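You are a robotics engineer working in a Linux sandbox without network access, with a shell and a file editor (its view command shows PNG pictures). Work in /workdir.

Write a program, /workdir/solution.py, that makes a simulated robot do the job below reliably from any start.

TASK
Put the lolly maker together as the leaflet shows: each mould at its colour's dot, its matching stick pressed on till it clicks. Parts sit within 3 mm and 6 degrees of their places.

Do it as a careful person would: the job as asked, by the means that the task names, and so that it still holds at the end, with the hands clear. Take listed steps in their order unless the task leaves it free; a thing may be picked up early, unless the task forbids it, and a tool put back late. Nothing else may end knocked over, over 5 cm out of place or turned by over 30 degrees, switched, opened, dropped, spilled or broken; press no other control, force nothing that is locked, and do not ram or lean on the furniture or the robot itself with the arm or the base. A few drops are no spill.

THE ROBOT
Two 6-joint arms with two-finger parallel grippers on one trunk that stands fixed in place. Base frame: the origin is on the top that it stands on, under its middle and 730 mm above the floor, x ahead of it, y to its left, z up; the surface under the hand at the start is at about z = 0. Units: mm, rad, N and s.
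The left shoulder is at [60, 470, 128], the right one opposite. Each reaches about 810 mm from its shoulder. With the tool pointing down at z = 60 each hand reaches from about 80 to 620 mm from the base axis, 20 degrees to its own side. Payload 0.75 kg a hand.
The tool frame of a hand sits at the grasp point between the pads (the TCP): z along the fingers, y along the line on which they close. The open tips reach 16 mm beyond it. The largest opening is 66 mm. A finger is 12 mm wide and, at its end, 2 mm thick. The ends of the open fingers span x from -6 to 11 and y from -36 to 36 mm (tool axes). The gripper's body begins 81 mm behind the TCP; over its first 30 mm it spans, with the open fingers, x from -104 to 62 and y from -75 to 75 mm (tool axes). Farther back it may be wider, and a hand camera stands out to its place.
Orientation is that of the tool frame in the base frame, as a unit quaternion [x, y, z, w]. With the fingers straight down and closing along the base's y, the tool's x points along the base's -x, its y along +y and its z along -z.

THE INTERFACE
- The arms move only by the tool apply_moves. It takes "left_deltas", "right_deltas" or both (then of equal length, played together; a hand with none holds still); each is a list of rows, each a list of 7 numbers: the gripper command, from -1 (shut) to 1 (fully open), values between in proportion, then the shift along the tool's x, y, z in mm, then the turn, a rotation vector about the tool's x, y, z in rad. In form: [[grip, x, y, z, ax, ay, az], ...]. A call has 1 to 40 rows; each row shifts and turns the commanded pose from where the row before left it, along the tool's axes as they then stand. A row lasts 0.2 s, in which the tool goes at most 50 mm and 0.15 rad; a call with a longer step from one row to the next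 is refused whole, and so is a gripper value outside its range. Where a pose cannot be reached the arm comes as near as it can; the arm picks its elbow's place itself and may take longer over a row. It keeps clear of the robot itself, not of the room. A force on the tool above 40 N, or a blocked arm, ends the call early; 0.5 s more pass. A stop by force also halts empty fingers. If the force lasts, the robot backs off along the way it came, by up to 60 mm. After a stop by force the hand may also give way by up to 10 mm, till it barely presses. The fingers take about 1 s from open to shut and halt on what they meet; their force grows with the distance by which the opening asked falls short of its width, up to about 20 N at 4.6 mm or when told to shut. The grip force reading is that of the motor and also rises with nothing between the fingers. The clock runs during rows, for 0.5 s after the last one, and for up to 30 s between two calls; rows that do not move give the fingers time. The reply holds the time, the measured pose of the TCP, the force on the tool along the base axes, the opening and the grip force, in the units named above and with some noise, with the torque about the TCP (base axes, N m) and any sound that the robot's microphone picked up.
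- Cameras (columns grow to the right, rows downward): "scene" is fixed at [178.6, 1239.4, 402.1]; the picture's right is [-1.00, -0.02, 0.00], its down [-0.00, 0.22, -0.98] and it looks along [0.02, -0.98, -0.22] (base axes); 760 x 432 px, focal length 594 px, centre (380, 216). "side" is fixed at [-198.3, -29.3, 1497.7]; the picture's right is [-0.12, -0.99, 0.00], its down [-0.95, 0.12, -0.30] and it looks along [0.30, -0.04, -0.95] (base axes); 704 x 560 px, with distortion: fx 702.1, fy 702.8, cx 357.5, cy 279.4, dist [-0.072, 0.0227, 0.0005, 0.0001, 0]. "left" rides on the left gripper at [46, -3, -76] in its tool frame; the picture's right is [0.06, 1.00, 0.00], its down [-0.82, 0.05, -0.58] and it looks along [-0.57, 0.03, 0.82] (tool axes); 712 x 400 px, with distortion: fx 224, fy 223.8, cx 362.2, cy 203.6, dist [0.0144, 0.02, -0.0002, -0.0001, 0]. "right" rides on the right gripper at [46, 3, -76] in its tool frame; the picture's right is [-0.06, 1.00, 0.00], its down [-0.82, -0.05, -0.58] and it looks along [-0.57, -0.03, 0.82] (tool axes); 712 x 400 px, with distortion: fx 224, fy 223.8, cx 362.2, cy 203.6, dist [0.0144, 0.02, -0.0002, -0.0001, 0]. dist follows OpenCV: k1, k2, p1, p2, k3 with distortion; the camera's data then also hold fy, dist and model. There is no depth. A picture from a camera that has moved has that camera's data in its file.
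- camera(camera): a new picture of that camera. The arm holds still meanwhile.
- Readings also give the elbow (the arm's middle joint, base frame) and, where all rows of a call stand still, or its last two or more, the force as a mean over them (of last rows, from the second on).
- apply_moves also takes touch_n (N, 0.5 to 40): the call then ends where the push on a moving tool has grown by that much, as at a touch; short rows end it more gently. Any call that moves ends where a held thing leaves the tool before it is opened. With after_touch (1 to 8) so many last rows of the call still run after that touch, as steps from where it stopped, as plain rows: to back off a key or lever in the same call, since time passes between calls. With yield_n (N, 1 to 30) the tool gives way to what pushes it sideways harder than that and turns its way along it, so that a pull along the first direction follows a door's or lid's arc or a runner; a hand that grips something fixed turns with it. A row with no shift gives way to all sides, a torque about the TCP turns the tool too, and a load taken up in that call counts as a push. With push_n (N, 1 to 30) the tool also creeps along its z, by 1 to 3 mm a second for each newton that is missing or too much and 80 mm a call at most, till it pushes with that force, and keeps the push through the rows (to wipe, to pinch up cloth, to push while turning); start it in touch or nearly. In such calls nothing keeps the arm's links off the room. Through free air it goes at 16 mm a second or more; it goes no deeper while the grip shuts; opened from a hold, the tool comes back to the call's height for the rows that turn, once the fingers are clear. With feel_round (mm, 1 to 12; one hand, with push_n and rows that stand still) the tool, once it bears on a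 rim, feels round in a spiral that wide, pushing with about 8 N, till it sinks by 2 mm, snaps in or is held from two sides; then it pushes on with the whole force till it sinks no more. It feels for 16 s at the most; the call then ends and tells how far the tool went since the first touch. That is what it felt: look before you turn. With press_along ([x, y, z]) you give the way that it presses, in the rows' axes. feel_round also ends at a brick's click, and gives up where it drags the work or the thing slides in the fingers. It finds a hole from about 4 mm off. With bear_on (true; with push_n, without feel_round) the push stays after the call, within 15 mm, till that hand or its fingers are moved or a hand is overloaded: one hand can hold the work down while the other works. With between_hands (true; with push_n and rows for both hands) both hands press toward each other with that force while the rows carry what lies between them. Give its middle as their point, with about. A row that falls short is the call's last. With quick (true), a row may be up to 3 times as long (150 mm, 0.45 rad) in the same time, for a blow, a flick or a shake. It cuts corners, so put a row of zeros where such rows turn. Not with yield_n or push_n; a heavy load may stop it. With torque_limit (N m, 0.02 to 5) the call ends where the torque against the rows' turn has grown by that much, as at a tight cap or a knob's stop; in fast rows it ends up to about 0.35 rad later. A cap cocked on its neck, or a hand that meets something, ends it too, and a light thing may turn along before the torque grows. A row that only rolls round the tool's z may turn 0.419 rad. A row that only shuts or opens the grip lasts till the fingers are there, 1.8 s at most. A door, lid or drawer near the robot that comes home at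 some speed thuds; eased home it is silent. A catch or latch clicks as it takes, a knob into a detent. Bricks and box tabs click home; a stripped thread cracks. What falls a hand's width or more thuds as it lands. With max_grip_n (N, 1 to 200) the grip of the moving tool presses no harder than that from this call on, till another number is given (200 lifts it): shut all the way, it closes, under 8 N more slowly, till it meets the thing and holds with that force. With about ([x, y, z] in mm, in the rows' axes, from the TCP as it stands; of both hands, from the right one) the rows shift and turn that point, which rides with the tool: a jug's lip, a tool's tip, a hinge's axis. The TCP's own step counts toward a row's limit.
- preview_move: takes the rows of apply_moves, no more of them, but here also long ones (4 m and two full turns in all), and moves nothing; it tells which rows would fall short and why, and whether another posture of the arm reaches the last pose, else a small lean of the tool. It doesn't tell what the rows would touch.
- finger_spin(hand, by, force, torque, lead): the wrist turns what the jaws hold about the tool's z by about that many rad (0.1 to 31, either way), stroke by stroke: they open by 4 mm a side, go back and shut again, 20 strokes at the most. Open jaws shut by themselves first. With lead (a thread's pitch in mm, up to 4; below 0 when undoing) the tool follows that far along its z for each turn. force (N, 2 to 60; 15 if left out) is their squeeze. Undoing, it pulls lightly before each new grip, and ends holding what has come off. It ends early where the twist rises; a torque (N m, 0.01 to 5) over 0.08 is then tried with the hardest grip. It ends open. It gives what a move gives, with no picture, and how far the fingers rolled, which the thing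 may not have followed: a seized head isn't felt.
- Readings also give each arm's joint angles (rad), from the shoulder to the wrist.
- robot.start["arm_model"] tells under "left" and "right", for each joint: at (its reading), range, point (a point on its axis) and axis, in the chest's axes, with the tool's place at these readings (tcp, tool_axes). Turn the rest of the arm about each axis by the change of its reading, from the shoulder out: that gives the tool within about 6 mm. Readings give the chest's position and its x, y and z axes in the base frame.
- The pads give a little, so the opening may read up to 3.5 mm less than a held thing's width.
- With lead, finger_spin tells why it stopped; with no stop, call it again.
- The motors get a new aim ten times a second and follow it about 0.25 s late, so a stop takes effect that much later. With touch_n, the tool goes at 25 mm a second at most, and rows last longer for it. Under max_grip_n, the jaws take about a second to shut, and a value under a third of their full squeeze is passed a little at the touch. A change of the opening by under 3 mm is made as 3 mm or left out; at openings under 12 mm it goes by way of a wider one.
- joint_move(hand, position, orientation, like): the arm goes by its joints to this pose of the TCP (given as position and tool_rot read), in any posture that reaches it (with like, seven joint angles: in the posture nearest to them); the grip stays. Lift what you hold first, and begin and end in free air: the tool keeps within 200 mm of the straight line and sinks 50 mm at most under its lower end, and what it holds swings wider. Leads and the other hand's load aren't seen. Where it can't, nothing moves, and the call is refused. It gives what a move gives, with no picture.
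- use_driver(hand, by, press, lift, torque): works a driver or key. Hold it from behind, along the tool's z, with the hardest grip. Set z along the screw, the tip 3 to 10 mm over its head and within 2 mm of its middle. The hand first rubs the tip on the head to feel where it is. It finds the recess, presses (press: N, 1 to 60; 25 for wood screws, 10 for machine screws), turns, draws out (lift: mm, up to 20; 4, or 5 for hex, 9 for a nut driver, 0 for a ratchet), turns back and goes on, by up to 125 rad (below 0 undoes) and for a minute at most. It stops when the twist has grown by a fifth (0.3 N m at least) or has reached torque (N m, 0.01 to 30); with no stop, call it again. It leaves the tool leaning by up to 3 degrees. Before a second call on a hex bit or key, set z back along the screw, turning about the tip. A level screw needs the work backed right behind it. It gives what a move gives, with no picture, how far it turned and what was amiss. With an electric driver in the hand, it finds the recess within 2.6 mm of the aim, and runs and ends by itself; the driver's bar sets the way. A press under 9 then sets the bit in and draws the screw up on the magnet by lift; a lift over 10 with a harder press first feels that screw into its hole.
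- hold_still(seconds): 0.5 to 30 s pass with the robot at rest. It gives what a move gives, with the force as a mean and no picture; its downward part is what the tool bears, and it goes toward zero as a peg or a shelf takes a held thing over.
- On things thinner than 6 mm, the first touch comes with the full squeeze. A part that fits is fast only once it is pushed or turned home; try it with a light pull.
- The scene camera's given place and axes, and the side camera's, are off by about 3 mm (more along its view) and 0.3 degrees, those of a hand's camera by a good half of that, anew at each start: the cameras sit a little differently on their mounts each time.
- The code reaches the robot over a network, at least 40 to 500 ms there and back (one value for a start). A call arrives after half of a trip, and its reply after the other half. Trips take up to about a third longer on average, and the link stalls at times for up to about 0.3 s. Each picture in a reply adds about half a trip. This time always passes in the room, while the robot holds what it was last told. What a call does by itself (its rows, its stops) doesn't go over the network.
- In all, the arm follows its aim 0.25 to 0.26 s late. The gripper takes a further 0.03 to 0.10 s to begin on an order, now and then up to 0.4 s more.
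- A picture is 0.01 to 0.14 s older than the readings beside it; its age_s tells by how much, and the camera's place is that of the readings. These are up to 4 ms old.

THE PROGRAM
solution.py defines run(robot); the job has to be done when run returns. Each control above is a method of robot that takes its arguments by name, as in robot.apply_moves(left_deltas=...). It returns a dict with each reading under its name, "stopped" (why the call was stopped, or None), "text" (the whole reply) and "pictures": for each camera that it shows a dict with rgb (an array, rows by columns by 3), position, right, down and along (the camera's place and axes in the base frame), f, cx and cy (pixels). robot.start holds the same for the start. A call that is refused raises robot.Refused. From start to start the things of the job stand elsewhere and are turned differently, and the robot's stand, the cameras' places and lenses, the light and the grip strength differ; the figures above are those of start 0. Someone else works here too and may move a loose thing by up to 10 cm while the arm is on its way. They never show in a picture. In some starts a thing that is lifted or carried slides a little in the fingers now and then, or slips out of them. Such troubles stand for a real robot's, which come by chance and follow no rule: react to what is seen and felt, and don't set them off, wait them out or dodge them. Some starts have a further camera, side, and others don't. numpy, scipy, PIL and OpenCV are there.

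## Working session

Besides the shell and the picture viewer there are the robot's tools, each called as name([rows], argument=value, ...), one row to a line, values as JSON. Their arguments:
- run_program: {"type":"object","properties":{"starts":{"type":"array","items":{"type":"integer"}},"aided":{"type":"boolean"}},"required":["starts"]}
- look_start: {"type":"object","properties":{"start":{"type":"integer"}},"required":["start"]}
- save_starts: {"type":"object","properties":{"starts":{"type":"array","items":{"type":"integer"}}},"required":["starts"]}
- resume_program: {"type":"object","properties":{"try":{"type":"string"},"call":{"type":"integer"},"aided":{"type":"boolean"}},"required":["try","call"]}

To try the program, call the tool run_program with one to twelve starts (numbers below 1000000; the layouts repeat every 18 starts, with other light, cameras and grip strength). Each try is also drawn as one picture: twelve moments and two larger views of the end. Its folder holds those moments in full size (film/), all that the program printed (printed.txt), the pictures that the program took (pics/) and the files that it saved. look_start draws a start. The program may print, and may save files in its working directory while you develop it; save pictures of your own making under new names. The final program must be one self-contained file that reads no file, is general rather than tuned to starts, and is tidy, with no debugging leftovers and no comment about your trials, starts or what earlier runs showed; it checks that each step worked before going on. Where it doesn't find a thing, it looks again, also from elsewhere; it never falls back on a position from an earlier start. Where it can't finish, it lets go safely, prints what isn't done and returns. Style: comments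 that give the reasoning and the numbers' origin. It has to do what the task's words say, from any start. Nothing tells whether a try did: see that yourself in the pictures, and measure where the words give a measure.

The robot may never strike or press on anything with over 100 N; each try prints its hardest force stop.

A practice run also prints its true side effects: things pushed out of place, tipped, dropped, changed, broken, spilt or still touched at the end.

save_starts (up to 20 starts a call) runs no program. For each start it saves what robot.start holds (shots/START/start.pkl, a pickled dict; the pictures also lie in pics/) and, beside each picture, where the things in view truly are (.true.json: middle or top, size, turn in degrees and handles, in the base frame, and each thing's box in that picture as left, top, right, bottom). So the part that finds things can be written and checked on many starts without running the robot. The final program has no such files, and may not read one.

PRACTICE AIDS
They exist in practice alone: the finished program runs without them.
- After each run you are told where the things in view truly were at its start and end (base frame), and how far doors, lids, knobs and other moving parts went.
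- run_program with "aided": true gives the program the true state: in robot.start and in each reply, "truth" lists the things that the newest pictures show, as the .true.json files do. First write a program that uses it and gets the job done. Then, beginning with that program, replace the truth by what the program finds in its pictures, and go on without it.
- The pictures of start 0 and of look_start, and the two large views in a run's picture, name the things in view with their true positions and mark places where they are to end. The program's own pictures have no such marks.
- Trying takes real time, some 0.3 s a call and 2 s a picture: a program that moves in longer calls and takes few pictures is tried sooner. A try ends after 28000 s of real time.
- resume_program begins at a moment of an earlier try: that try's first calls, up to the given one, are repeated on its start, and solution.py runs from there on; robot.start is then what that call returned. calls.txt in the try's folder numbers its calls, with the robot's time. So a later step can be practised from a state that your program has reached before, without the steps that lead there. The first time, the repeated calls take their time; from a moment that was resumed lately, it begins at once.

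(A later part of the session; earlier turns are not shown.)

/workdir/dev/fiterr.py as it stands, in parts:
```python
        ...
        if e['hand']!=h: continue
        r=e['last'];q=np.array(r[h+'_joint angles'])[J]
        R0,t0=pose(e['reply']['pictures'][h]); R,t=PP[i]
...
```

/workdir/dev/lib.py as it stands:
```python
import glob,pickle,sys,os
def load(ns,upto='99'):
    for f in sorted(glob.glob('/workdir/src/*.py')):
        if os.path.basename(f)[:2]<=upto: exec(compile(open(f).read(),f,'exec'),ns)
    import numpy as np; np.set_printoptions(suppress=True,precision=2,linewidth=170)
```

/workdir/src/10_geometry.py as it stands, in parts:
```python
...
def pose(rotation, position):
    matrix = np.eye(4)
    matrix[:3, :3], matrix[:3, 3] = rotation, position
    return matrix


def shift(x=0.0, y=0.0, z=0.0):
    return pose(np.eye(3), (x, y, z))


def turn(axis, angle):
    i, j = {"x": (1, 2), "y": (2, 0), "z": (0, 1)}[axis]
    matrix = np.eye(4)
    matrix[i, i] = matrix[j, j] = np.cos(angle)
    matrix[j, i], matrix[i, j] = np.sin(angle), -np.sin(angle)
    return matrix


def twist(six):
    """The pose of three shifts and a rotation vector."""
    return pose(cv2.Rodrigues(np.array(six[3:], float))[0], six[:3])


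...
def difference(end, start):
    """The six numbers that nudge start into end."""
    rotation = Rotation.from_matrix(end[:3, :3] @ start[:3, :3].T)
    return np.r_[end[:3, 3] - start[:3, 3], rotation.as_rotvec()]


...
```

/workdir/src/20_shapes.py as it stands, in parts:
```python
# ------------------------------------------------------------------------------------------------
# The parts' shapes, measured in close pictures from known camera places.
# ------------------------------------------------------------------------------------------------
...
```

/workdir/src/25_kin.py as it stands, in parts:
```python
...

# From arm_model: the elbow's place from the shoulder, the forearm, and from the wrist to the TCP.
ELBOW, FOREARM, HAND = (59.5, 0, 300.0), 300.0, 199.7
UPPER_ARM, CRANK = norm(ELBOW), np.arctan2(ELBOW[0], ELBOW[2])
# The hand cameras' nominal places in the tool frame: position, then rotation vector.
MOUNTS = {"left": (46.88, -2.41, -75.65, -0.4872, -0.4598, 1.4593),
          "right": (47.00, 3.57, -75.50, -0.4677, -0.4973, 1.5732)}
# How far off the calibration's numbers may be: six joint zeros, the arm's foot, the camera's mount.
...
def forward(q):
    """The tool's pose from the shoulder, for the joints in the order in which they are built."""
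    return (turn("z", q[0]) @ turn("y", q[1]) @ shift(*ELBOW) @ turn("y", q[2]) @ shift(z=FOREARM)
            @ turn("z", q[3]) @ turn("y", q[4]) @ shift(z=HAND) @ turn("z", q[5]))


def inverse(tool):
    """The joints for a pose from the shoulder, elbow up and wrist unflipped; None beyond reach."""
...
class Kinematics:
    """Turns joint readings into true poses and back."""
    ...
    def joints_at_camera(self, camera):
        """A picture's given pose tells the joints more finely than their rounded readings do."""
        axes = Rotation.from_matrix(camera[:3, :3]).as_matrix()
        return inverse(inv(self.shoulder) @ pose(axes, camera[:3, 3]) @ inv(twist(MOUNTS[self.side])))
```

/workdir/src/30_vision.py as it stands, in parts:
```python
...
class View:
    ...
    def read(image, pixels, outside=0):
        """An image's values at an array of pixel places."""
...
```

View /workdir/v/b.png

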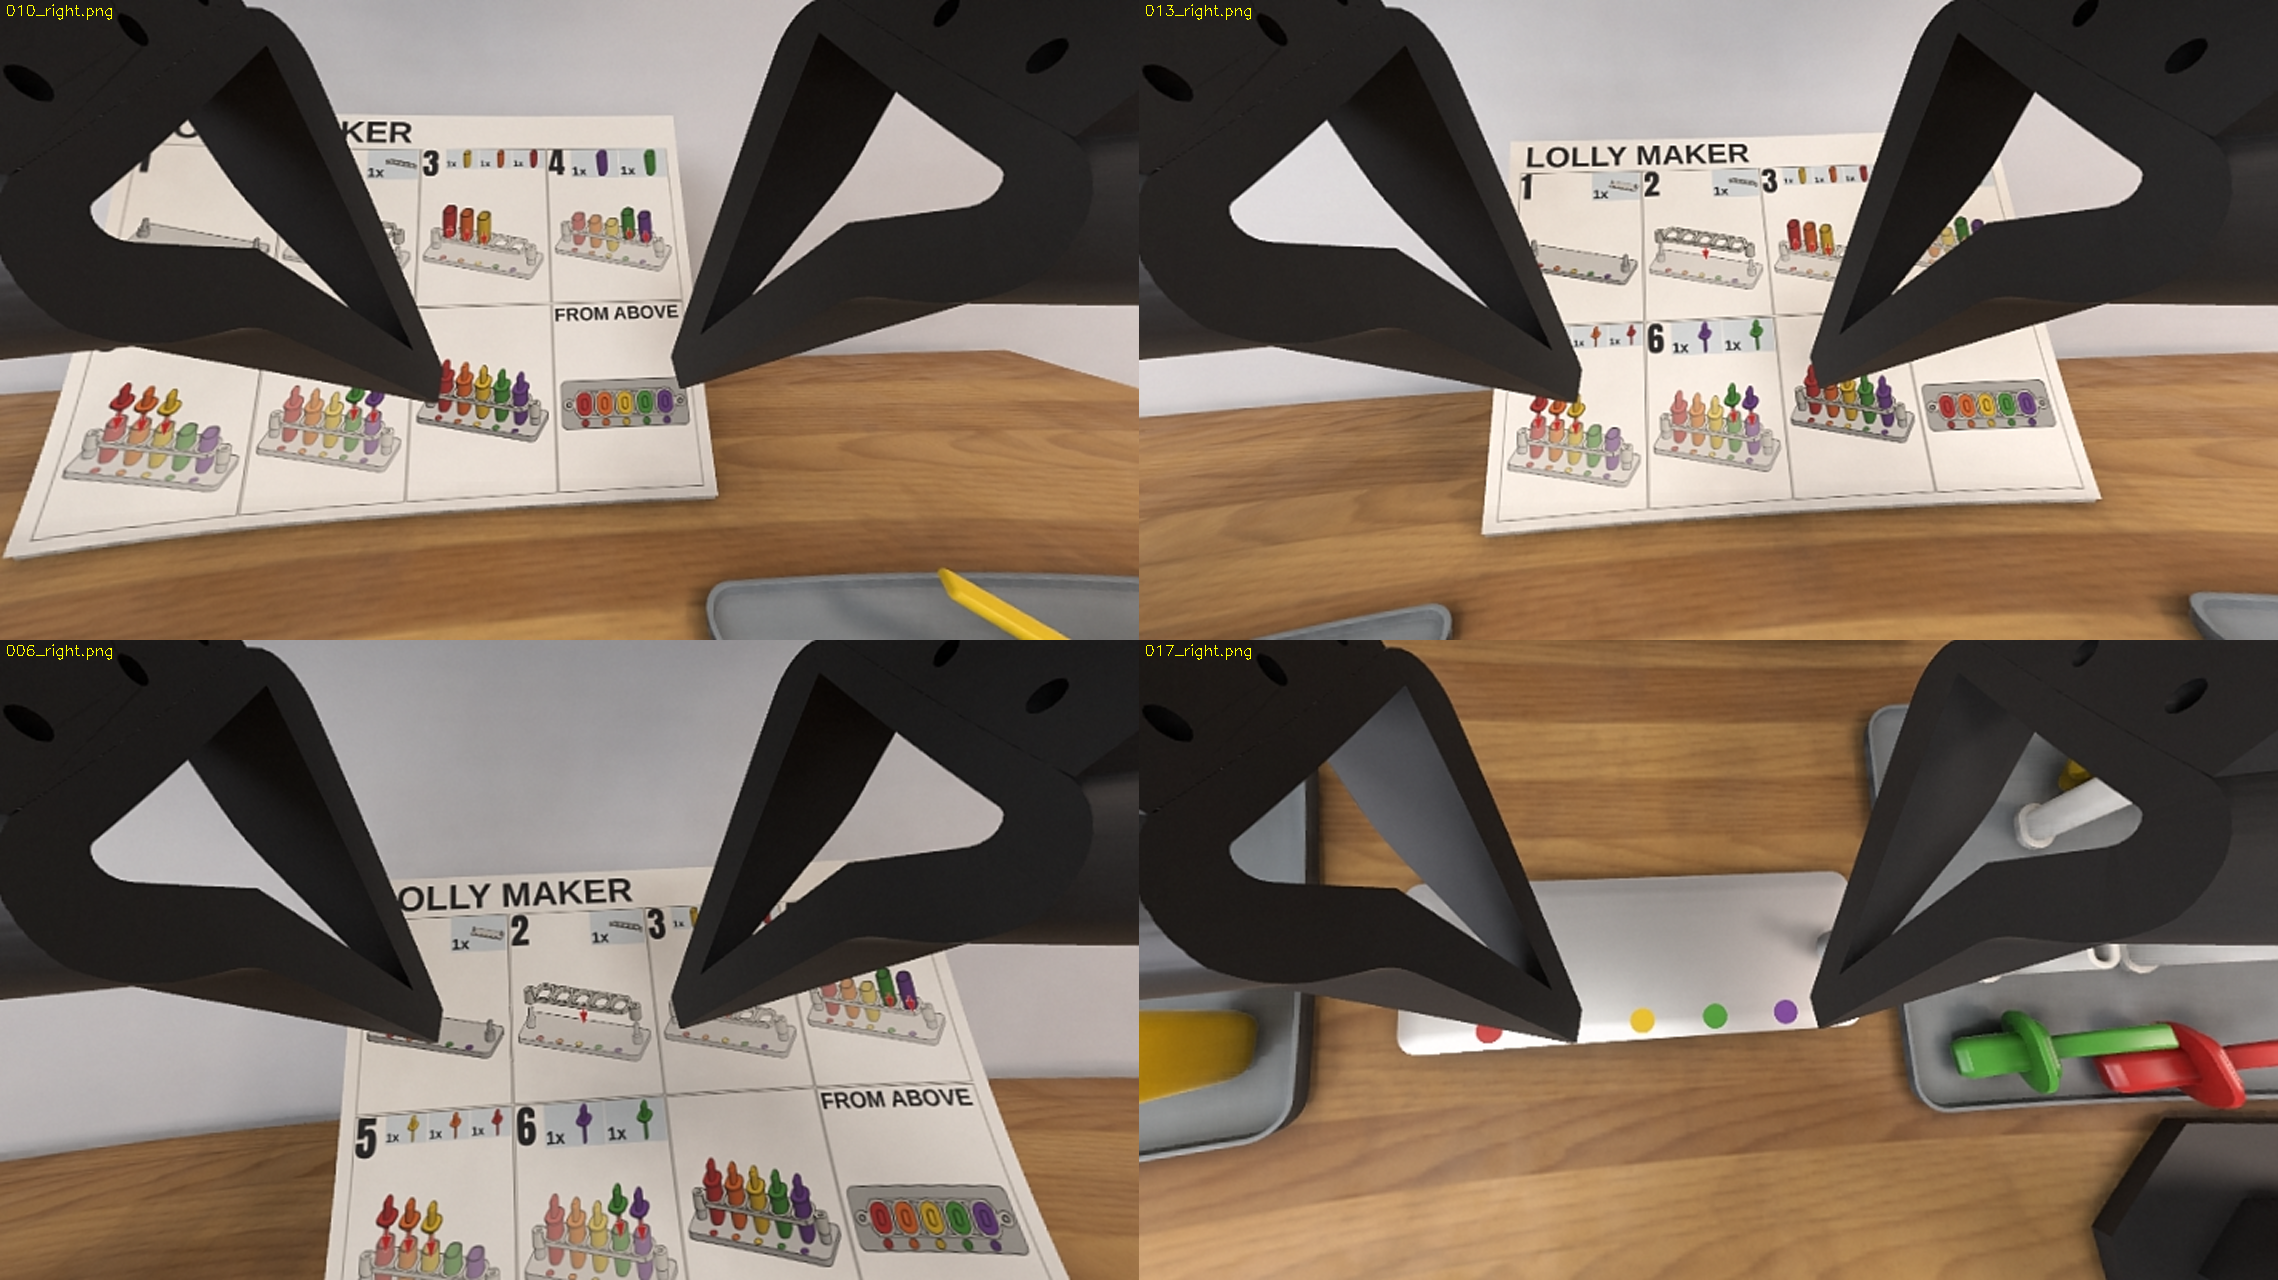

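```bash
cd /workdir; python3 - <<'E'
import re
s=open('src/25_kin.py').read()
s=s.replace("(46.88, -2.41, -75.65, -0.4872, -0.4598, 1.4593)","(46.88, -2.41, -75.65, -0.4903, -0.4609, 1.4601)").replace("(47.00, 3.57, -75.50, -0.4677, -0.4973, 1.5732)","(47.00, 3.57, -75.50, -0.4690, -0.4983, 1.5748)")
open('src/25_kin.py','w').write(s)
import sys; sys.path.insert(0,'dev')
import lib,pickle; lib.load(globals(),'30')
L=pickle.load(open('runs/003_start10/log.pkl','rb'))
st=L[0]['reply']; print({k:(v if k not in('pictures','truth','arm_model','text') else '..') for k,v in st.items()})
print(st['arm_model']['left']); print({k:v for k,v in st['pictures']['left'].items() if k!='rgb'})
step=2*np.pi/4096
for h in('left','right'):
    K=Kinematics(st,h); D=[];G=[]
    for e in L[1:]:
        if e['cam']!=h: continue
        p=e['reply']['pictures'][h]
        q=K.joints_at_camera(pose(np.array([p['right'],p['down'],p['along']]).T,p['position']))
        r=np.array(e['last'][h+'_joint angles'])[[0,1,3,4,5,6]]
        if h=='left': r=r*[-1,1,1,-1,1,-1]
        D.append((q-r)*1000); G.append(np.exp(2j*np.pi*q/step))
    print(h,K.shoulder[:3,3],np.median(D,0),np.std(D,0),np.abs(np.mean(G,0)),np.angle(np.mean(G,0))/2/np.pi)
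import os; print(sorted(os.listdir('runs/003_start10/pics'))[8:12])
e=L[1]; f=[x for x in sorted(os.listdir('runs/003_start10/pics')) if x.endswith('png')][4]
print(np.abs(cv2.imread('runs/003_start10/pics/'+f)[...,::-1].astype(int)-e['reply']['pictures'][e['cam']]['rgb']).max())
print(open('runs/003_start10/calls.txt').read()[:600]); print(e['last']['text'])
E
```

```text
{'stopped': None, 'text': '..', 'time': 0.0, 'left_position': [327.0, 261.4, 284.9], 'left_tool_rot': [0.0, 1.0, 0.004, -0.005], 'left_ft_force': [-1.0, 0.6, 1.0], 'left_wrist_torque': [-0.03, -0.03, 0.01], 'left_opening': 65.9, 'left_grasp_force': 0.1, 'left_joint angles': [0.663, -0.044, 0.0, 1.433, 0.0, 1.766, 0.661], 'left_elbow': [96.1, 440.8, 430.0], 'right_position': [345.4, -78.6, 215.5], 'right_tool_rot': [-0.001, 1.0, -0.006, -0.005], 'right_ft_force': [-0.4, 0.5, 0.5], 'right_wrist_torque': [0.04, -0.02, -0.04], 'right_opening': 65.9, 'right_grasp_force': 0.0, 'right_joint angles': [0.941, 0.478, 0.0, 0.93, 0.0, 1.747, 0.939], 'right_elbow': [173.0, -315.9, 366.9], 'chest position': [0.0, -0.0, 127.8], 'chest axes': [[1.0, 0.0004, 0.0], [-0.0004, 1.0, 0.0], [0.0, 0.0, 1.0]], 'truth': '..', 'pictures': '..', 'arm_model': '..'}
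{'at': [0.66323, -0.04346, 0.0, 1.43239, 0.0, 1.76627, 0.66183], 'range': [[-3.05433, 3.05433], [-1.81514, 1.22173], [0.0, 0.0], [0.03491, 3.10669], [-3.05433, 3.05433], [-1.8326, 2.19911], [-3.05433, 3.05433]], 'point': [[60.0, 470.0, -48.0], [60.0, 470.0, 0.0], [60.0, 470.0, 0.0], [96.6, 441.4, 302.3], [251.6, 320.3, 338.5], [329.1, 259.7, 356.6], [328.0, 260.6, 251.9]], 'axis': [[0.0, 0.0, -1.0], [0.6156, 0.788, 0.0], [0.0, 0.0, 0.0], [0.6156, 0.788, 0.0], [-0.7751, 0.6055, -0.1808], [0.6156, 0.788, -0.0001], [0.0108, -0.0083, 0.9999]], 'slides': [False, False, False, False, False, False, False], 'tcp': [327.1, 261.4, 156.9], 'tool_axes': [[-1.0, 0.0006, 0.01], [0.0006, 1.0, 0.0083], [-0.01, 0.0083, -0.9999]]}
{'position': array([280.7, 258.5, 360.9]), 'right': array([-0.06,  1.  ,  0.01]), 'down': array([0.82, 0.04, 0.57]), 'along': array([ 0.56,  0.04, -0.82]), 'f': 224.0, 'cx': 362.2, 'cy': 203.6, 'fy': 223.8, 'dist': array([ 0.01,  0.02, -0.  , -0.  ,  0.  ]), 'model': 'radial', 'age_s': 0.035}
left [ 60. 470. 128.] [ 0.25 -0.11  0.51 -1.93 -1.04 -0.62] [0.73 0.87 1.38 1.19 1.42 0.94] [0.1  0.16 0.15 0.1  0.13 0.08] [ 0.04  0.13  0.2  -0.21 -0.38  0.01]
right [  60. -470.  128.] [-0.31  1.17 -1.6   0.51  2.09  0.85] [0.7  0.84 1.11 1.09 0.93 1.08] [0.01 0.1  0.18 0.21 0.22 0.07] [ 0.42  0.5  -0.4   0.42 -0.04  0.35]
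['004_right.json', '004_right.png', '006_right.json', '006_right.png']
0
1 1.8 s apply_moves
2 6.3 s apply_moves
3 6.5 s camera
4 11.3 s apply_moves
5 11.4 s camera
6 16.4 s apply_moves
7 16.6 s camera
8 19.5 s apply_moves
9 19.7 s camera
10 25.1 s apply_moves
11 25.2 s camera
12 27.4 s apply_moves
13 27.6 s camera
14 32.3 s apply_moves
15 32.5 s camera
16 36.7 s apply_moves
17 36.9 s camera
18 39.2 s apply_moves
19 39.4 s camera
20 42.7 s apply_moves
21 42.9 s camera
22 47.9 s apply_moves
23 48.0 s camera
24 51.4 s apply_moves
25 51.6 s camera
26 54.8 s apply_moves
27 54.9 s camera
28 58.9 s apply_moves
29 59.1 s camera
30 62.1 s apply_moves
31 62.2 s camera
32 65
time: 6.3
left_position: [332.7, 399.2, 248.0]
left_tool_rot: [-0.001, 1.0, -0.001, -0.006]
left_ft_force: [11.5, -4.4, 8.1]
left_mean force: [12.45, -4.04, 7.88]
left_wrist_torque: [0.22, 0.36, 0.04]
left_opening: 65.9
left_grasp_force: 0.0
left_joint angles: [0.251, -0.248, 0.0, 1.77, 0.005, 1.63, 0.251]
left_elbow: [44.8, 473.9, 432.9]
right_position: [302.0, -78.6, 192.0]
right_tool_rot: [0.848, -0.529, 0.002, 0.01]
right_ft_force: [11.5, 18.0, 5.7]
right_mean force: [12.17, 18.01, 5.22]
right_wrist_torque: [-0.27, 0.07, -0.03]
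right_opening: 65.9
right_grasp_force: 0.0
right_joint angles: [1.019, 0.37, 0.0, 1.185, -0.005, 1.607, -1.009]
right_elbow: [146.0, -329.9, 386.1]
right joints allow a turn about the tool's z of: [4.014, -1.92]
chest position: [0.0, -0.0, 127.8]
chest axes: [[1.0, 0.0, 0.0], [0.0, 1.0, 0.0], [0.0, 0.0, 1.0]]
```

```bash
cd /workdir; python3 - <<'E'
import sys; sys.path.insert(0,'dev')
import lib,pickle; lib.load(globals(),'30')
step=2*np.pi/4096
for run in ['003_start10','003_start0']:
  L=pickle.load(open(f'runs/{run}/log.pkl','rb')); st=L[0]['reply']
  for h in('left','right'):
    K=Kinematics(st,h); A=[];B=[];C=[];G=[];Q=[]
    for e in L[1:]:
        if e['cam']!=h: continue
        p=e['reply']['pictures'][h]; cam=pose(Rotation.from_matrix(np.array([p['right'],p['down'],p['along']]).T).as_matrix(),p['position'])
        r=np.array(e['last'][h+'_joint angles'])[[0,1,3,4,5,6]]
        if h=='left': r=r*[-1,1,1,-1,1,-1]
        Q.append(r)
        T=pose(Rotation.from_quat(e['last'][h+'_tool_rot']).as_matrix(),e['last'][h+'_position'])
        F=K.shoulder@forward(r); F2=K.shoulder@forward(np.round(r/step)*step)
        A.append(difference(inv(F)@T,np.eye(4))); B.append(difference(inv(F)@cam,twist(MOUNTS[h]))); C.append(difference(inv(F2)@cam,twist(MOUNTS[h])))
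    s=np.r_[1,1,1,1000,1000,1000]
    print(run,h,'grid',np.abs(np.mean(np.exp(2j*np.pi*np.array(Q)/step),0)),np.angle(np.mean(np.exp(2j*np.pi*np.array(Q)/step),0))/6.283)
    for n,X in (('tool',A),('cam',B),('camgrid',C)): print('  ',n,np.median(X,0)*s,np.std(X,0)*s)
np.set_printoptions(precision=6); print(p['position'],p['right'])
E
```

```text
003_start10 left grid [0.05 0.09 0.2  0.02 0.24 0.14] [ 0.02 -0.25  0.49 -0.02 -0.27 -0.17]
   tool [-0.04 -0.07 -0.04 -0.29 -1.14 -0.72] [0.25 0.26 0.25 1.02 1.3  1.  ]
   cam [ 0.08 -0.14  0.02  1.49  0.13 -0.8 ] [0.22 0.23 0.28 1.81 1.65 0.85]
   camgrid [ 0.01 -0.13 -0.03  1.29  0.35 -0.95] [0.27 0.31 0.42 1.96 1.83 1.22]
003_start10 right grid [0.03 0.1  0.05 0.1  0.13 0.22] [-0.3  -0.46  0.35  0.16 -0.32 -0.02]
   tool [-0.13 -0.01  0.03 -0.09 -0.9   0.91] [0.28 0.26 0.35 1.17 1.12 1.  ]
   cam [-0.15  0.01 -0.02  0.69  0.12  1.07] [0.25 0.24 0.34 2.05 1.25 0.96]
   camgrid [-0.17  0.    0.02  0.94  0.14  0.97] [0.29 0.24 0.41 2.13 1.41 1.13]
003_start0 left grid [0.18 0.11 0.11 0.18 0.1  0.02] [ 0.09 -0.1  -0.2  -0.16 -0.46 -0.46]
   tool [-0.05  0.04  0.    0.04 -0.81 -0.64] [0.23 0.29 0.23 1.2  0.93 1.21]
   cam [ 0.09 -0.04  0.1   0.97 -0.01 -2.23] [0.23 0.23 0.25 1.61 1.16 1.06]
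   camgrid [ 0.04 -0.04  0.12  1.13 -0.09 -2.43] [0.27 0.25 0.29 1.76 1.33 1.22]
003_start0 right grid [0.04 0.21 0.09 0.11 0.13 0.19] [ 0.06  0.27 -0.03  0.36 -0.06  0.45]
   tool [-0.15 -0.01  0.02 -0.16 -0.82  0.7 ] [0.27 0.2  0.29 1.04 1.   1.01]
   cam [-0.1  -0.07 -0.05  0.9   0.12 -0.36] [0.24 0.24 0.33 1.55 1.26 1.03]
   camgrid [-0.08 -0.07 -0.04  0.96  0.35 -0.29] [0.31 0.25 0.4  1.81 1.33 1.16]
[ 320.6 -452.2  300. ] [ 0.9973 -0.0121 -0.0728]
```

```bash
cd /workdir; cat > dev/rec.py <<'E'

# ---- dev only ----
import pickle, time, traceback
class Recorder:
    def __init__(self, robot):
        self._r = robot; self.start = robot.start; self.Refused = robot.Refused
        self.log = [("start", {}, self._slim(robot.start))]
    def _slim(self, reply):
        r = dict(reply)
        r["pictures"] = {k: {a: b for a, b in v.items() if a != "rgb"} for k, v in reply.get("pictures", {}).items()}
        return r
    def __getattr__(self, name):
        def call(**kw):
            try:
                reply = getattr(self._r, name)(**kw)
            except self.Refused as e:
                self.log.append((name, kw, {"refused": str(e)})); raise
            self.log.append((name, kw, self._slim(reply)))
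            return reply
        return call
NOTES = []
_real_run = run
def run(robot):
    np.set_printoptions(suppress=True, precision=1, linewidth=170)
    r = Recorder(robot); globals()["REC"] = r
    try:
        _real_run(r)
    except Exception:
        print(traceback.format_exc()[-1500:])
    finally:
        pickle.dump(r.log, open("calls.pkl", "wb")); pickle.dump(NOTES, open("notes.pkl", "wb"))
        print("calls", len(r.log), "cpu", round(time.process_time()))
E
cat > dev/e4.py <<'E'
def run(robot):
    h='right'; K=Kinematics(robot.start,h); S={'C':None,'g':1.0}
    def rd(r): return inverse(inv(K.shoulder)@pose(Rotation.from_quat(r[h+'_tool_rot']).as_matrix(),r[h+'_position']))
    def rows(qs):
        out=[]
        for q in qs:
            T=K.shoulder@forward(q); D=inv(S['C'])@T; S['C']=T
            out.append([S['g'],*map(float,D[:3,3]),*map(float,Rotation.from_matrix(D[:3,:3]).as_rotvec())])
        return out
    def go(q,tag,n=None,still=0,**kw):
        q0=inverse(inv(K.shoulder)@S['C']); n=n or int(np.ceil(np.abs(q-q0).max()/0.05+1e-6))
        r=robot.apply_moves(right_deltas=rows([q0+(q-q0)*(i+1)/n for i in range(n)]+[q]*still),**kw)
        NOTES.append((tag,q.copy(),rd(r),r[h+'_ft_force'],r['stopped'],r['time'])); return r
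    def sync(T,tag='sync',like=None):
        r=robot.joint_move(hand=h,position=[float(x) for x in T[:3,3]],orientation=[float(x) for x in Rotation.from_matrix(T[:3,:3]).as_quat()],**({'like':like} if like else {}))
        S['C']=T; q=inverse(inv(K.shoulder)@T); NOTES.append((tag,q,rd(r),r[h+'_ft_force'],r['stopped'],r['time'])); return r
    D=turn('y',np.pi)
    robot.joint_move(hand='left',position=[330,450,260],orientation=[0,1,0,0])
    Ts=[shift(280,-100,170)@D,shift(280,-330,170)@D,shift(280,20,160)@D,shift(280,-100,190)@turn('x',55*DEG)@turn('z',-np.pi/2)@D]
    for k,T in enumerate(Ts):
        if k<3: sync(T)
        q=inverse(inv(K.shoulder)@T); go(q,'post')
        for amp,n in [(0.06,1),(0.06,4),(0.045,1)]:
            for s in (1,-1):
                go(q-s*amp,'big'); go(q,'back%d'%n,n=n)
        for s in (1,-1):
            go(q-s*0.06,'big')
            for i in range(-4,14): go(q+s*i*0.002,'fine')
        r=robot.hold_still(seconds=3); NOTES.append(('hold',q-13*0.002,rd(r),r[h+'_ft_force'],None,r['time']))
    # does joint_move set the command exactly?
    T=Ts[0]; q=inverse(inv(K.shoulder)@T); go(q,'post')
    for d in [(0,0,30),(0,0,-20),(30,30,0)]:
        go(inverse(inv(K.shoulder)@shift(*d)@T),'big'); r=sync(T,like=robot.log[-1][2][h+'_joint angles'])
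        for s in (1,-1): go(q-s*0.06,'big'); go(q,'chk',n=4)
    # touching the table with shut fingers
    S['g']=-1.0
    P=lambda z: inverse(inv(K.shoulder)@shift(150,-130,z)@D)
    sync(shift(150,-130,150)@D); go(P(100),'dn'); go(P(45),'dn')
    for z in range(42,-6,-3): go(P(z),'step')
    for z in range(0,43,6): go(P(z),'up')
    go(P(70),'up'); go(P(45),'dn')
    r=go(P(-5),'touch',n=10,touch_n=3); print(r['text'][:500])
    r=robot.apply_moves(right_deltas=[[-1,0,0,0,0,0,0]]*2); print(r['right_position'],r['right_ft_force'])
    for f in (5,15,25):
        r=robot.apply_moves(right_deltas=[[-1,0,0,0,0,0,0]]*15,push_n=f); print(f,r['stopped'],r['right_position'],r['right_ft_force'],r.get('right_mean force'),r['time']); print(r['text'][:150])
        r=robot.apply_moves(right_deltas=[[-1,0,0,0,0,0,0]]*2); print('  after',r['right_position'],r['right_ft_force'])
    r=robot.apply_moves(right_deltas=[[-1,0,0,-20,0,0,0]]*4); print('  up',r['right_position'],r['right_ft_force'])
    sync(shift(200,-130,170)@D)
E
cat src/10*.py src/25*.py dev/e4.py dev/rec.py > solution.py
```

```text
(no output)
```

run_program(starts=[0,10])

```text
start 0: the program ran to its end; ended at 5 s after 5 calls; force stops 0; side effects: none; picture: runs/005_start0/film.png
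truly, at the start (base frame, mm): lolly maker base middle [280.0, -100.0, 32.0], turned -90.0 degrees; lolly frame middle [408.0, 254.0, 21.0], turned -89.0 degrees; red lolly mould middle [318.0, 241.0, 46.0], turned -90.0 degrees; orange lolly mould middle [224.0, 384.0, 46.0], turned -171.0 degrees; yellow lolly mould middle [243.0, 122.0, 46.0], turned 89.0 degrees; green lolly mould middle [302.0, 307.0, 46.0], turned -89.0 degrees; purple lolly mould middle [215.0, 261.0, 46.0], turned 34.0 degrees; red lolly stick middle [203.0, -434.0, 25.0], turned 104.0 degrees; orange lolly stick middle [247.0, -600.0, 20.0], turned -134.0 degrees; yellow lolly stick middle [403.0, -400.0, 25.0], turned -121.0 degrees; green lolly stick middle [212.0, -344.0, 25.0], turned 99.0 degrees; purple lolly stick middle [360.0, -477.0, 68.0], turned -89.0 degrees; lolly maker parts tray middle [328.0, 252.0, 5.0], turned -89.0 degrees; lolly maker leaflet middle [608.0, -100.0, 133.0], turned -91.0 degrees; lolly maker fittings tray middle [315.0, -427.0, 36.0], turned -89.0 degrees
truly, at the end (base frame, mm): lolly maker base middle [280.0, -100.0, 32.0], turned -90.0 degrees; lolly frame middle [408.0, 254.0, 21.0], turned -89.0 degrees; red lolly mould middle [318.0, 241.0, 46.0], turned -90.0 degrees; orange lolly mould middle [224.0, 384.0, 46.0], turned -171.0 degrees; yellow lolly mould middle [243.0, 122.0, 46.0], turned 89.0 degrees; green lolly mould middle [302.0, 307.0, 46.0], turned -89.0 degrees; purple lolly mould middle [215.0, 261.0, 46.0], turned 34.0 degrees; red lolly stick middle [203.0, -434.0, 25.0], turned 104.0 degrees; orange lolly stick middle [247.0, -600.0, 20.0], turned -134.0 degrees; yellow lolly stick middle [403.0, -400.0, 25.0], turned -121.0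 degrees; green lolly stick middle [212.0, -344.0, 25.0], turned 99.0 degrees; purple lolly stick middle [360.0, -477.0, 68.0], turned -89.0 degrees; lolly maker leaflet middle [608.0, -100.0, 133.0], turned -91.0 degrees; lolly maker parts tray middle [328.0, 252.0, 5.0], turned -89.0 degrees; lolly maker fittings tray middle [315.0, -427.0, 36.0], turned -89.0 degrees
Traceback (most recent call last):
  File "solution.py", line 189, in run
    _real_run(r)
    ~~~~~~~~~^^^
  File "solution.py", line 139, in run
    go(q-s*amp,'big'); go(q,'back%d'%n,n=n)
                       ~~^^^^^^^^^^^^^^^^^^
  File "solution.py", line 126, in go
    r=robot.apply_moves(right_deltas=rows([q0+(q-q0)*(i+1)/n for i in range(n)]+[q]*still),**kw)
  File "solution.py", line 177, in call
    reply = getattr(self._r, name)(**kw)
Refused: row 1 steps farther than a row can; nothing moved

calls 6 cpu 0

start 10: the program ran to its end; ended at 5 s after 5 calls; force stops 0; side effects: none; picture: runs/005_start10/film.png
truly, at the start (base frame, mm): lolly maker base middle [280.0, -50.0, 32.0], turned -90.0 degrees; lolly frame middle [410.0, 265.0, 21.0], turned -90.0 degrees; red lolly mould middle [326.0, 193.0, 46.0], turned -81.0 degrees; orange lolly mould middle [149.0, 341.0, 41.0], turned 19.0 degrees; yellow lolly mould middle [158.0, 161.0, 41.0], turned -98.0 degrees; green lolly mould middle [330.0, 309.0, 46.0], turned 118.0 degrees; purple lolly mould middle [248.0, 287.0, 46.0], turned -2.0 degrees; red lolly stick middle [276.0, -338.0, 25.0], turned -175.0 degrees; orange lolly stick middle [301.0, -561.0, 20.0], turned -128.0 degrees; yellow lolly stick middle [430.0, -292.0, 24.0], turned 46.0 degrees; green lolly stick middle [229.0, -287.0, 25.0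], turned -105.0 degrees; purple lolly stick middle [421.0, -426.0, 25.0], turned -151.0 degrees; lolly maker parts tray middle [330.0, 265.0, 5.0], turned -90.0 degrees; lolly maker leaflet middle [594.0, 33.0, 133.0], turned -87.0 degrees; lolly maker fittings tray middle [331.0, -369.0, 36.0], turned -89.0 degrees
truly, at the end (base frame, mm): lolly maker base middle [280.0, -50.0, 32.0], turned -90.0 degrees; lolly frame middle [410.0, 265.0, 21.0], turned -90.0 degrees; red lolly mould middle [326.0, 193.0, 46.0], turned -81.0 degrees; orange lolly mould middle [149.0, 341.0, 41.0], turned 19.0 degrees; yellow lolly mould middle [158.0, 161.0, 41.0], turned -98.0 degrees; green lolly mould middle [330.0, 309.0, 46.0], turned 118.0 degrees; purple lolly mould middle [248.0, 287.0, 46.0], turned -2.0 degrees; red lolly stick middle [276.0, -338.0, 25.0], turned -175.0 degrees; orange lolly stick middle [301.0, -561.0, 20.0], turned -128.0 degrees; yellow lolly stick middle [430.0, -292.0, 24.0], turned 46.0 degrees; green lolly stick middle [229.0, -287.0, 25.0], turned -105.0 degrees; purple lolly stick middle [421.0, -426.0, 25.0], turned -151.0 degrees; lolly maker parts tray middle [330.0, 265.0, 5.0], turned -90.0 degrees; lolly maker leaflet middle [594.0, 33.0, 133.0], turned -87.0 degrees; lolly maker fittings tray middle [331.0, -369.0, 36.0], turned -89.0 degrees
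Traceback (most recent call last):
  File "solution.py", line 189, in run
    _real_run(r)
    ~~~~~~~~~^^^
  File "solution.py", line 139, in run
    go(q-s*amp,'big'); go(q,'back%d'%n,n=n)
                       ~~^^^^^^^^^^^^^^^^^^
  File "solution.py", line 126, in go
    r=robot.apply_moves(right_deltas=rows([q0+(q-q0)*(i+1)/n for i in range(n)]+[q]*still),**kw)
  File "solution.py", line 177, in call
    reply = getattr(self._r, name)(**kw)
Refused: row 1 steps farther than a row can; nothing moved

calls 6 cpu 0
```

```bash
cd /workdir; sed -i 's/\[(0.06,1),(0.06,4),(0.045,1)\]/[(0.06,2),(0.06,6),(0.045,3)]/; s/np.abs(q-q0).max()\/0.05/np.abs(q-q0).max()\/0.03/' dev/e4.py; cat src/10*.py src/25*.py dev/e4.py dev/rec.py > solution.py
```

```text
(no output)
```

run_program(starts=[0,10], aided=true)

```text
start 0: the program ran to its end; ended at 174 s after 161 calls; force stops 0; side effects: none; picture: runs/006_start0/film.png
truly, at the start (base frame, mm): lolly maker base middle [280.0, -100.0, 32.0], turned -90.0 degrees; lolly frame middle [408.0, 254.0, 21.0], turned -89.0 degrees; red lolly mould middle [318.0, 241.0, 46.0], turned -90.0 degrees; orange lolly mould middle [224.0, 384.0, 46.0], turned -171.0 degrees; yellow lolly mould middle [243.0, 122.0, 46.0], turned 89.0 degrees; green lolly mould middle [302.0, 307.0, 46.0], turned -89.0 degrees; purple lolly mould middle [215.0, 261.0, 46.0], turned 34.0 degrees; red lolly stick middle [203.0, -434.0, 25.0], turned 104.0 degrees; orange lolly stick middle [247.0, -600.0, 20.0], turned -134.0 degrees; yellow lolly stick middle [403.0, -400.0, 25.0], turned -121.0 degrees; green lolly stick middle [212.0, -344.0, 25.0], turned 99.0 degrees; purple lolly stick middle [360.0, -477.0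, 68.0], turned -89.0 degrees; lolly maker parts tray middle [328.0, 252.0, 5.0], turned -89.0 degrees; lolly maker leaflet middle [608.0, -100.0, 133.0], turned -91.0 degrees; lolly maker fittings tray middle [315.0, -427.0, 36.0], turned -89.0 degrees
truly, at the end (base frame, mm): lolly maker base middle [280.0, -100.0, 32.0], turned -90.0 degrees; lolly frame middle [408.0, 254.0, 21.0], turned -89.0 degrees; red lolly mould middle [318.0, 241.0, 46.0], turned -90.0 degrees; orange lolly mould middle [224.0, 384.0, 46.0], turned -171.0 degrees; yellow lolly mould middle [243.0, 122.0, 46.0], turned 89.0 degrees; green lolly mould middle [302.0, 307.0, 46.0], turned -89.0 degrees; purple lolly mould middle [215.0, 261.0, 46.0], turned 34.0 degrees; red lolly stick middle [203.0, -434.0, 25.0], turned 104.0 degrees; orange lolly stick middle [247.0, -600.0, 20.0], turned -134.0 degrees; yellow lolly stick middle [403.0, -400.0, 25.0], turned -121.0 degrees; green lolly stick middle [212.0, -344.0, 25.0], turned 99.0 degrees; purple lolly stick middle [360.0, -477.0, 68.0], turned -89.0 degrees; lolly maker parts tray middle [328.0, 252.0, 5.0], turned -89.0 degrees; lolly maker leaflet middle [608.0, -100.0, 133.0], turned -91.0 degrees
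Traceback (most recent call last):
  File "solution.py", line 189, in run
    _real_run(r)
    ~~~~~~~~~^^^
  File "solution.py", line 136, in run
    q=inverse(inv(K.shoulder)@T); go(q,'post')
                                  ~~^^^^^^^^^^
  File "solution.py", line 126, in go
    r=robot.apply_moves(right_deltas=rows([q0+(q-q0)*(i+1)/n for i in range(n)]+[q]*still),**kw)
  File "solution.py", line 177, in call
    reply = getattr(self._r, name)(**kw)
Refused: the rows must be a list of 1 to 40 entries

calls 162 cpu 1

start 10: the program ran to its end; ended at 172 s after 161 calls; force stops 0; side effects: none; picture: runs/006_start10/film.png
truly, at the start (base frame, mm): lolly maker base middle [280.0, -50.0, 32.0], turned -90.0 degrees; lolly frame middle [410.0, 265.0, 21.0], turned -90.0 degrees; red lolly mould middle [326.0, 193.0, 46.0], turned -81.0 degrees; orange lolly mould middle [149.0, 341.0, 41.0], turned 19.0 degrees; yellow lolly mould middle [158.0, 161.0, 41.0], turned -98.0 degrees; green lolly mould middle [330.0, 309.0, 46.0], turned 118.0 degrees; purple lolly mould middle [248.0, 287.0, 46.0], turned -2.0 degrees; red lolly stick middle [276.0, -338.0, 25.0], turned -175.0 degrees; orange lolly stick middle [301.0, -561.0, 20.0], turned -128.0 degrees; yellow lolly stick middle [430.0, -292.0, 24.0], turned 46.0 degrees; green lolly stick middle [229.0, -287.0, 25.0], turned -105.0 degrees; purple lolly stick middle [421.0, -426.0, 25.0], turned -151.0 degrees; lolly maker parts tray middle [330.0, 265.0, 5.0], turned -90.0 degrees; lolly maker leaflet middle [594.0, 33.0, 133.0], turned -87.0 degrees; lolly maker fittings tray middle [331.0, -369.0, 36.0], turned -89.0 degrees
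truly, at the end (base frame, mm): lolly maker base middle [280.0, -50.0, 32.0], turned -90.0 degrees; lolly frame middle [410.0, 265.0, 21.0], turned -90.0 degrees; red lolly mould middle [326.0, 193.0, 46.0], turned -81.0 degrees; orange lolly mould middle [149.0, 341.0, 41.0], turned 19.0 degrees; yellow lolly mould middle [158.0, 161.0, 41.0], turned -98.0 degrees; green lolly mould middle [330.0, 309.0, 46.0], turned 118.0 degrees; purple lolly mould middle [248.0, 287.0, 46.0], turned -2.0 degrees; red lolly stick middle [276.0, -338.0, 25.0], turned -175.0 degrees; orange lolly stick middle [301.0, -561.0, 20.0], turned -128.0 degrees; yellow lolly stick middle [430.0, -292.0, 24.0], turned 46.0 degrees; green lolly stick middle [229.0, -287.0, 25.0], turned -105.0 degrees; purple lolly stick middle [421.0, -426.0, 25.0], turned -151.0 degrees; lolly maker parts tray middle [330.0, 265.0, 5.0], turned -90.0 degrees; lolly maker leaflet middle [594.0, 33.0, 133.0], turned -87.0 degrees; lolly maker fittings tray middle [331.0, -369.0, 36.0], turned -89.0 degrees
Traceback (most recent call last):
  File "solution.py", line 189, in run
    _real_run(r)
    ~~~~~~~~~^^^
  File "solution.py", line 136, in run
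    q=inverse(inv(K.shoulder)@T); go(q,'post')
                                  ~~^^^^^^^^^^
  File "solution.py", line 126, in go
    r=robot.apply_moves(right_deltas=rows([q0+(q-q0)*(i+1)/n for i in range(n)]+[q]*still),**kw)
  File "solution.py", line 177, in call
    reply = getattr(self._r, name)(**kw)
Refused: the rows must be a list of 1 to 40 entries

calls 162 cpu 1
```

```bash
cd /workdir; python3 - <<'E'
import pickle,numpy as np
np.set_printoptions(suppress=True,precision=1,linewidth=170)
N=pickle.load(open('runs/006_start0/notes.pkl','rb'));M=pickle.load(open('runs/006_start10/notes.pkl','rb'))
for i,(n,m) in enumerate(zip(N,M)):
    if n[0] in('sync',): print('Q',n[1].round(2).tolist())
    if n[0]=='fine' and i>56: continue
    if n[0]=='big': continue
    print('%-6s'%n[0],np.round((n[2]-n[1])*1000),np.array(n[3]).round(),'|',np.round((m[2]-m[1])*1000))
E
```

```text
Q [1.03, 0.25, 1.43, -0.0, 1.46, 1.03]
sync   [-3.  1. -1. -2.  3. -5.] [2. 2. 5.] | [-2. 41. -0. -1.  1.  0.]
post   [-1.  1.  2. -2.  0. -3.] [2. 2. 5.] | [-1. 40.  2. -1. -1. -1.]
back2  [ -3.  15. -19.  -6.  -2.  -2.] [2. 0. 4.] | [-3.  1. -1. -4. -5. -2.]
back2  [ 4. 49.  2.  3. 11.  1.] [ 1.  3. -6.] | [ 3. 45. 11.  5.  7.  4.]
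back6  [-3.  3. -0. -7. -7. -4.] [2. 2. 5.] | [-3.  4. -3. -6. -3. -2.]
back6  [ 1. 42. 17.  3.  4.  3.] [ 1.  2. -6.] | [ 3. 44.  9.  5.  6.  2.]
back3  [-2. -3.  3. -2. -8.  0.] [2. 1. 4.] | [ 0.  2. -3. -3. -6. -1.]
back3  [ 8. 43.  9.  1.  6.  8.] [ 3.  5. -4.] | [ 3. 45. 12.  3.  6.  5.]
fine   [-1.  4. -5. -5. -4.  0.] [0. 1. 4.] | [ -5.   2.   3.  -0. -10.  -4.]
fine   [-2.  4. -3. -2. -4. -1.] [3. 1. 4.] | [-3.  4.  2. -3. -8. -2.]
fine   [-2.  7. -2. -3.  3. -1.] [-3. -7. -1.] | [-2.  5.  2. -4. -2. -1.]
fine   [-0.  6.  0. -5.  0.  0.] [2. 3. 6.] | [-3.  3.  1. -1. -5. -0.]
fine   [ 1.  4.  2. -7. -5.  2.] [-1. -3.  1.] | [-3.  2.  1. -3. -6. -2.]
fine   [-2.  4. -1. -2. -5.  0.] [-0. -1.  4.] | [-4.  2.  2. -4. -3. -3.]
fine   [-4.  2.  2. -0. -7. -2.] [2. 2. 5.] | [-4.  3.  4. -0. -5. -3.]
fine   [-3.  1.  5. -2. -7. -2.] [-0. -1.  4.] | [-2.  3.  2. -3. -5. -0.]
fine   [-3.  5.  3.  0. -7. -2.] [-3. -4.  2.] | [-3.  6.  2. -4.  1. -2.]
fine   [ 0.  3.  2. -3. -8.  1.] [0. 0. 4.] | [-3.  6.  0. -1. -1.  0.]
fine   [-1.  3.  1.  1. -8. -1.] [ 0. -1.  3.] | [-2.  4.  3. -3. -3. -1.]
fine   [ 0.  6. -0. -1. -5.  0.] [-0. -1.  4.] | [-1.  4. -0. -4. -3.  2.]
fine   [-1.  4.  3.  1. -8.  1.] [1. 2. 4.] | [-1.  2.  0.  1. -4.  0.]
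fine   [ 0.  2.  4. -1. -4.  0.] [-0. -2.  2.] | [-3.  1.  1. -1. -4. -1.]
fine   [-2.  3.  4.  2. -4. -2.] [-0. -2.  3.] | [-4.  7. -4. -3. -0. -0.]
fine   [-1.  5.  2. -0. -5. -2.] [1. 0. 5.] | [-2.  3.  4. -5. -6. -1.]
fine   [ 1.  4.  6. -3. -8.  0.] [-1. -3.  3.] | [-4.  1.  5.  0. -7. -1.]
fine   [-0.  3.  4. -4. -9. -1.] [ 1. -1.  3.] | [-3.  2.  4. -2. -8. -0.]
fine   [ 3. 39. 17.  2.  2.  6.] [-1.  1. -7.] | [ 3. 49.  7.  4.  8.  7.]
fine   [ 1. 40. 13.  3.  6.  2.] [ 0.  3. -6.] | [ 2. 45.  3.  6.  1.  4.]
fine   [ 2. 40. 16.  5.  0.  3.] [ 3.  6. -4.] | [ 2. 46.  6.  6.  2.  5.]
fine   [-0. 40. 18.  6. -6.  3.] [ 3.  7. -4.] | [ 2. 43.  8.  4. -0.  3.]
fine   [ 2. 42. 16.  2. -2.  4.] [-1. -1. -8.] | [ 3. 44.  8.  1.  2.  5.]
fine   [ 4. 43. 15. -1. -1.  6.] [ 1.  1. -8.] | [ 3. 42.  8.  2. -0.  3.]
fine   [ 4. 41. 19.  1. -3.  8.] [ 1.  2. -6.] | [ 1. 42. 12.  4. -0.  1.]
fine   [ 1. 44. 16.  4. -0. -3.] [ 0.  2. -7.] | [ 2. 41. 12. -1. -0.  3.]
fine   [ 1. 43. 16.  5.  1. -2.] [-0.  2. -6.] | [ 2. 40. 12.  2. -3.  1.]
fine   [ 2. 39. 17.  4. -4. -3.] [ 3.  4. -4.] | [ 1. 41. 13.  2. -3.  0.]
fine   [ 3. 41. 16.  5. -2.  0.] [-0.  1. -8.] | [ 3. 42.  6.  2.  1.  3.]
fine   [ 3. 40. 15.  3. -3.  0.] [ 5.  8. -4.] | [ 4. 44.  6. -1.  4.  4.]
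fine   [ 2. 39. 15.  3. -1. -2.] [ 2.  6. -3.] | [ 0. 43.  8.  3. -1.  0.]
fine   [ 3. 40. 13.  2.  1.  1.] [ 0.  1. -8.] | [ 2. 44.  9.  1.  1.  2.]
fine   [ 1. 40. 13.  2.  0. -2.] [ 2.  6. -4.] | [ 1. 41.  9.  2. -3.  1.]
fine   [-0. 44.  8.  5.  4. -2.] [ 2.  3. -5.] | [ 2. 42. 11.  3. -1.  2.]
fine   [ 1. 43.  8.  4.  5. -3.] [-0. -0. -7.] | [ 0. 44.  9.  5.  4.  1.]
fine   [ 1. 44.  8.  1.  1.  0.] [ 3.  7. -4.] | [ 3. 40. 11.  1.  2.  2.]
hold   [ 1. 44.  8.  1.  1.  0.] [ 4.  7. -3.] | [ 3. 40. 11.  1.  2.  2.]
Q [0.57, -0.3, 2.08, -0.0, 1.36, 0.57]
sync   [ 1. 27. -4.  0.  3.  3.] [11.  8.  4.] | [ 8. 26. -3. -6.  4. 11.]
post   [ 1. 25. -0.  0.  2.  3.] [10.  8.  3.] | [ 5. 24. -1. -3.  2.  3.]
back2  [ -8.  -8.  -0.  -2.  -2. -10.] [1. 0. 5.] | [-11.  -3.  -9.  -1.   3. -15.]
back2  [-3. 25. 10.  4. 12. -4.] [-0.  1. -6.] | [ 5. 24. 14.  3.  7.  4.]
back6  [ 5. -6.  5. -4. -8.  7.] [ 2. -1.  5.] | [-7. -2. -3.  2. -3. -8.]
back6  [ 7. 29. 13.  2.  5.  8.] [ 1.  2. -7.] | [ 2. 29. 11.  3.  5.  5.]
back3  [-4. -3. -6. -2. -2. -7.] [1. 1. 4.] | [-1. -3. -2. -5. -3. -4.]
back3  [-0. 22. 22.  2.  0.  3.] [ 1.  0. -6.] | [ 6. 30.  8.  4. 10.  7.]
hold   [ 4. 32.  4.  0.  9.  5.] [ 1.  0. -9.] | [ 4. 26. 12.  7.  5.  2.]
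Q [1.15, 0.71, 0.72, -0.0, 1.71, 1.15]
sync   [-0.  3. 19. -5. -6. -1.] [-11. -26.  -8.] | [ -4.  -2.  26.  -1. -12.  -2.]
post   [-0.  4. 16. -5. -5. -1.] [-11. -26.  -8.] | [ -4.  -1.  24.  -1. -11.  -2.]
back2  [-1.  7. -1. -4. -3. -4.] [-1. -5.  2.] | [  1.   7. -12.  -6.   9.   4.]
back2  [ 5. 41. 20.  0.  2.  5.] [ 8. 18.  0.] | [ 6. 41. 29.  2. -1.  9.]
back6  [-2.  2. -1. -7.  1. -5.] [ 0. -0.  4.] | [-5.  6.  2. -1.  0.  1.]
back6  [-1. 52.  7.  5.  7. -0.] [-0.  1. -6.] | [ 2. 48. 17.  6.  5.  1.]
back3  [-5.  3. -3.  1. -2. -9.] [2. 3. 5.] | [ -3.  -4.  13.  -6. -12.  -4.]
back3  [ 3. 48. 20.  0.  0.  5.] [-0.  1. -6.] | [ 4. 40. 18.  5. -1.  2.]
hold   [-1. 43. 20. -0. -4. -0.] [ 9. 15.  1.] | [ 5. 48.  3. -2.  1.  3.]
```

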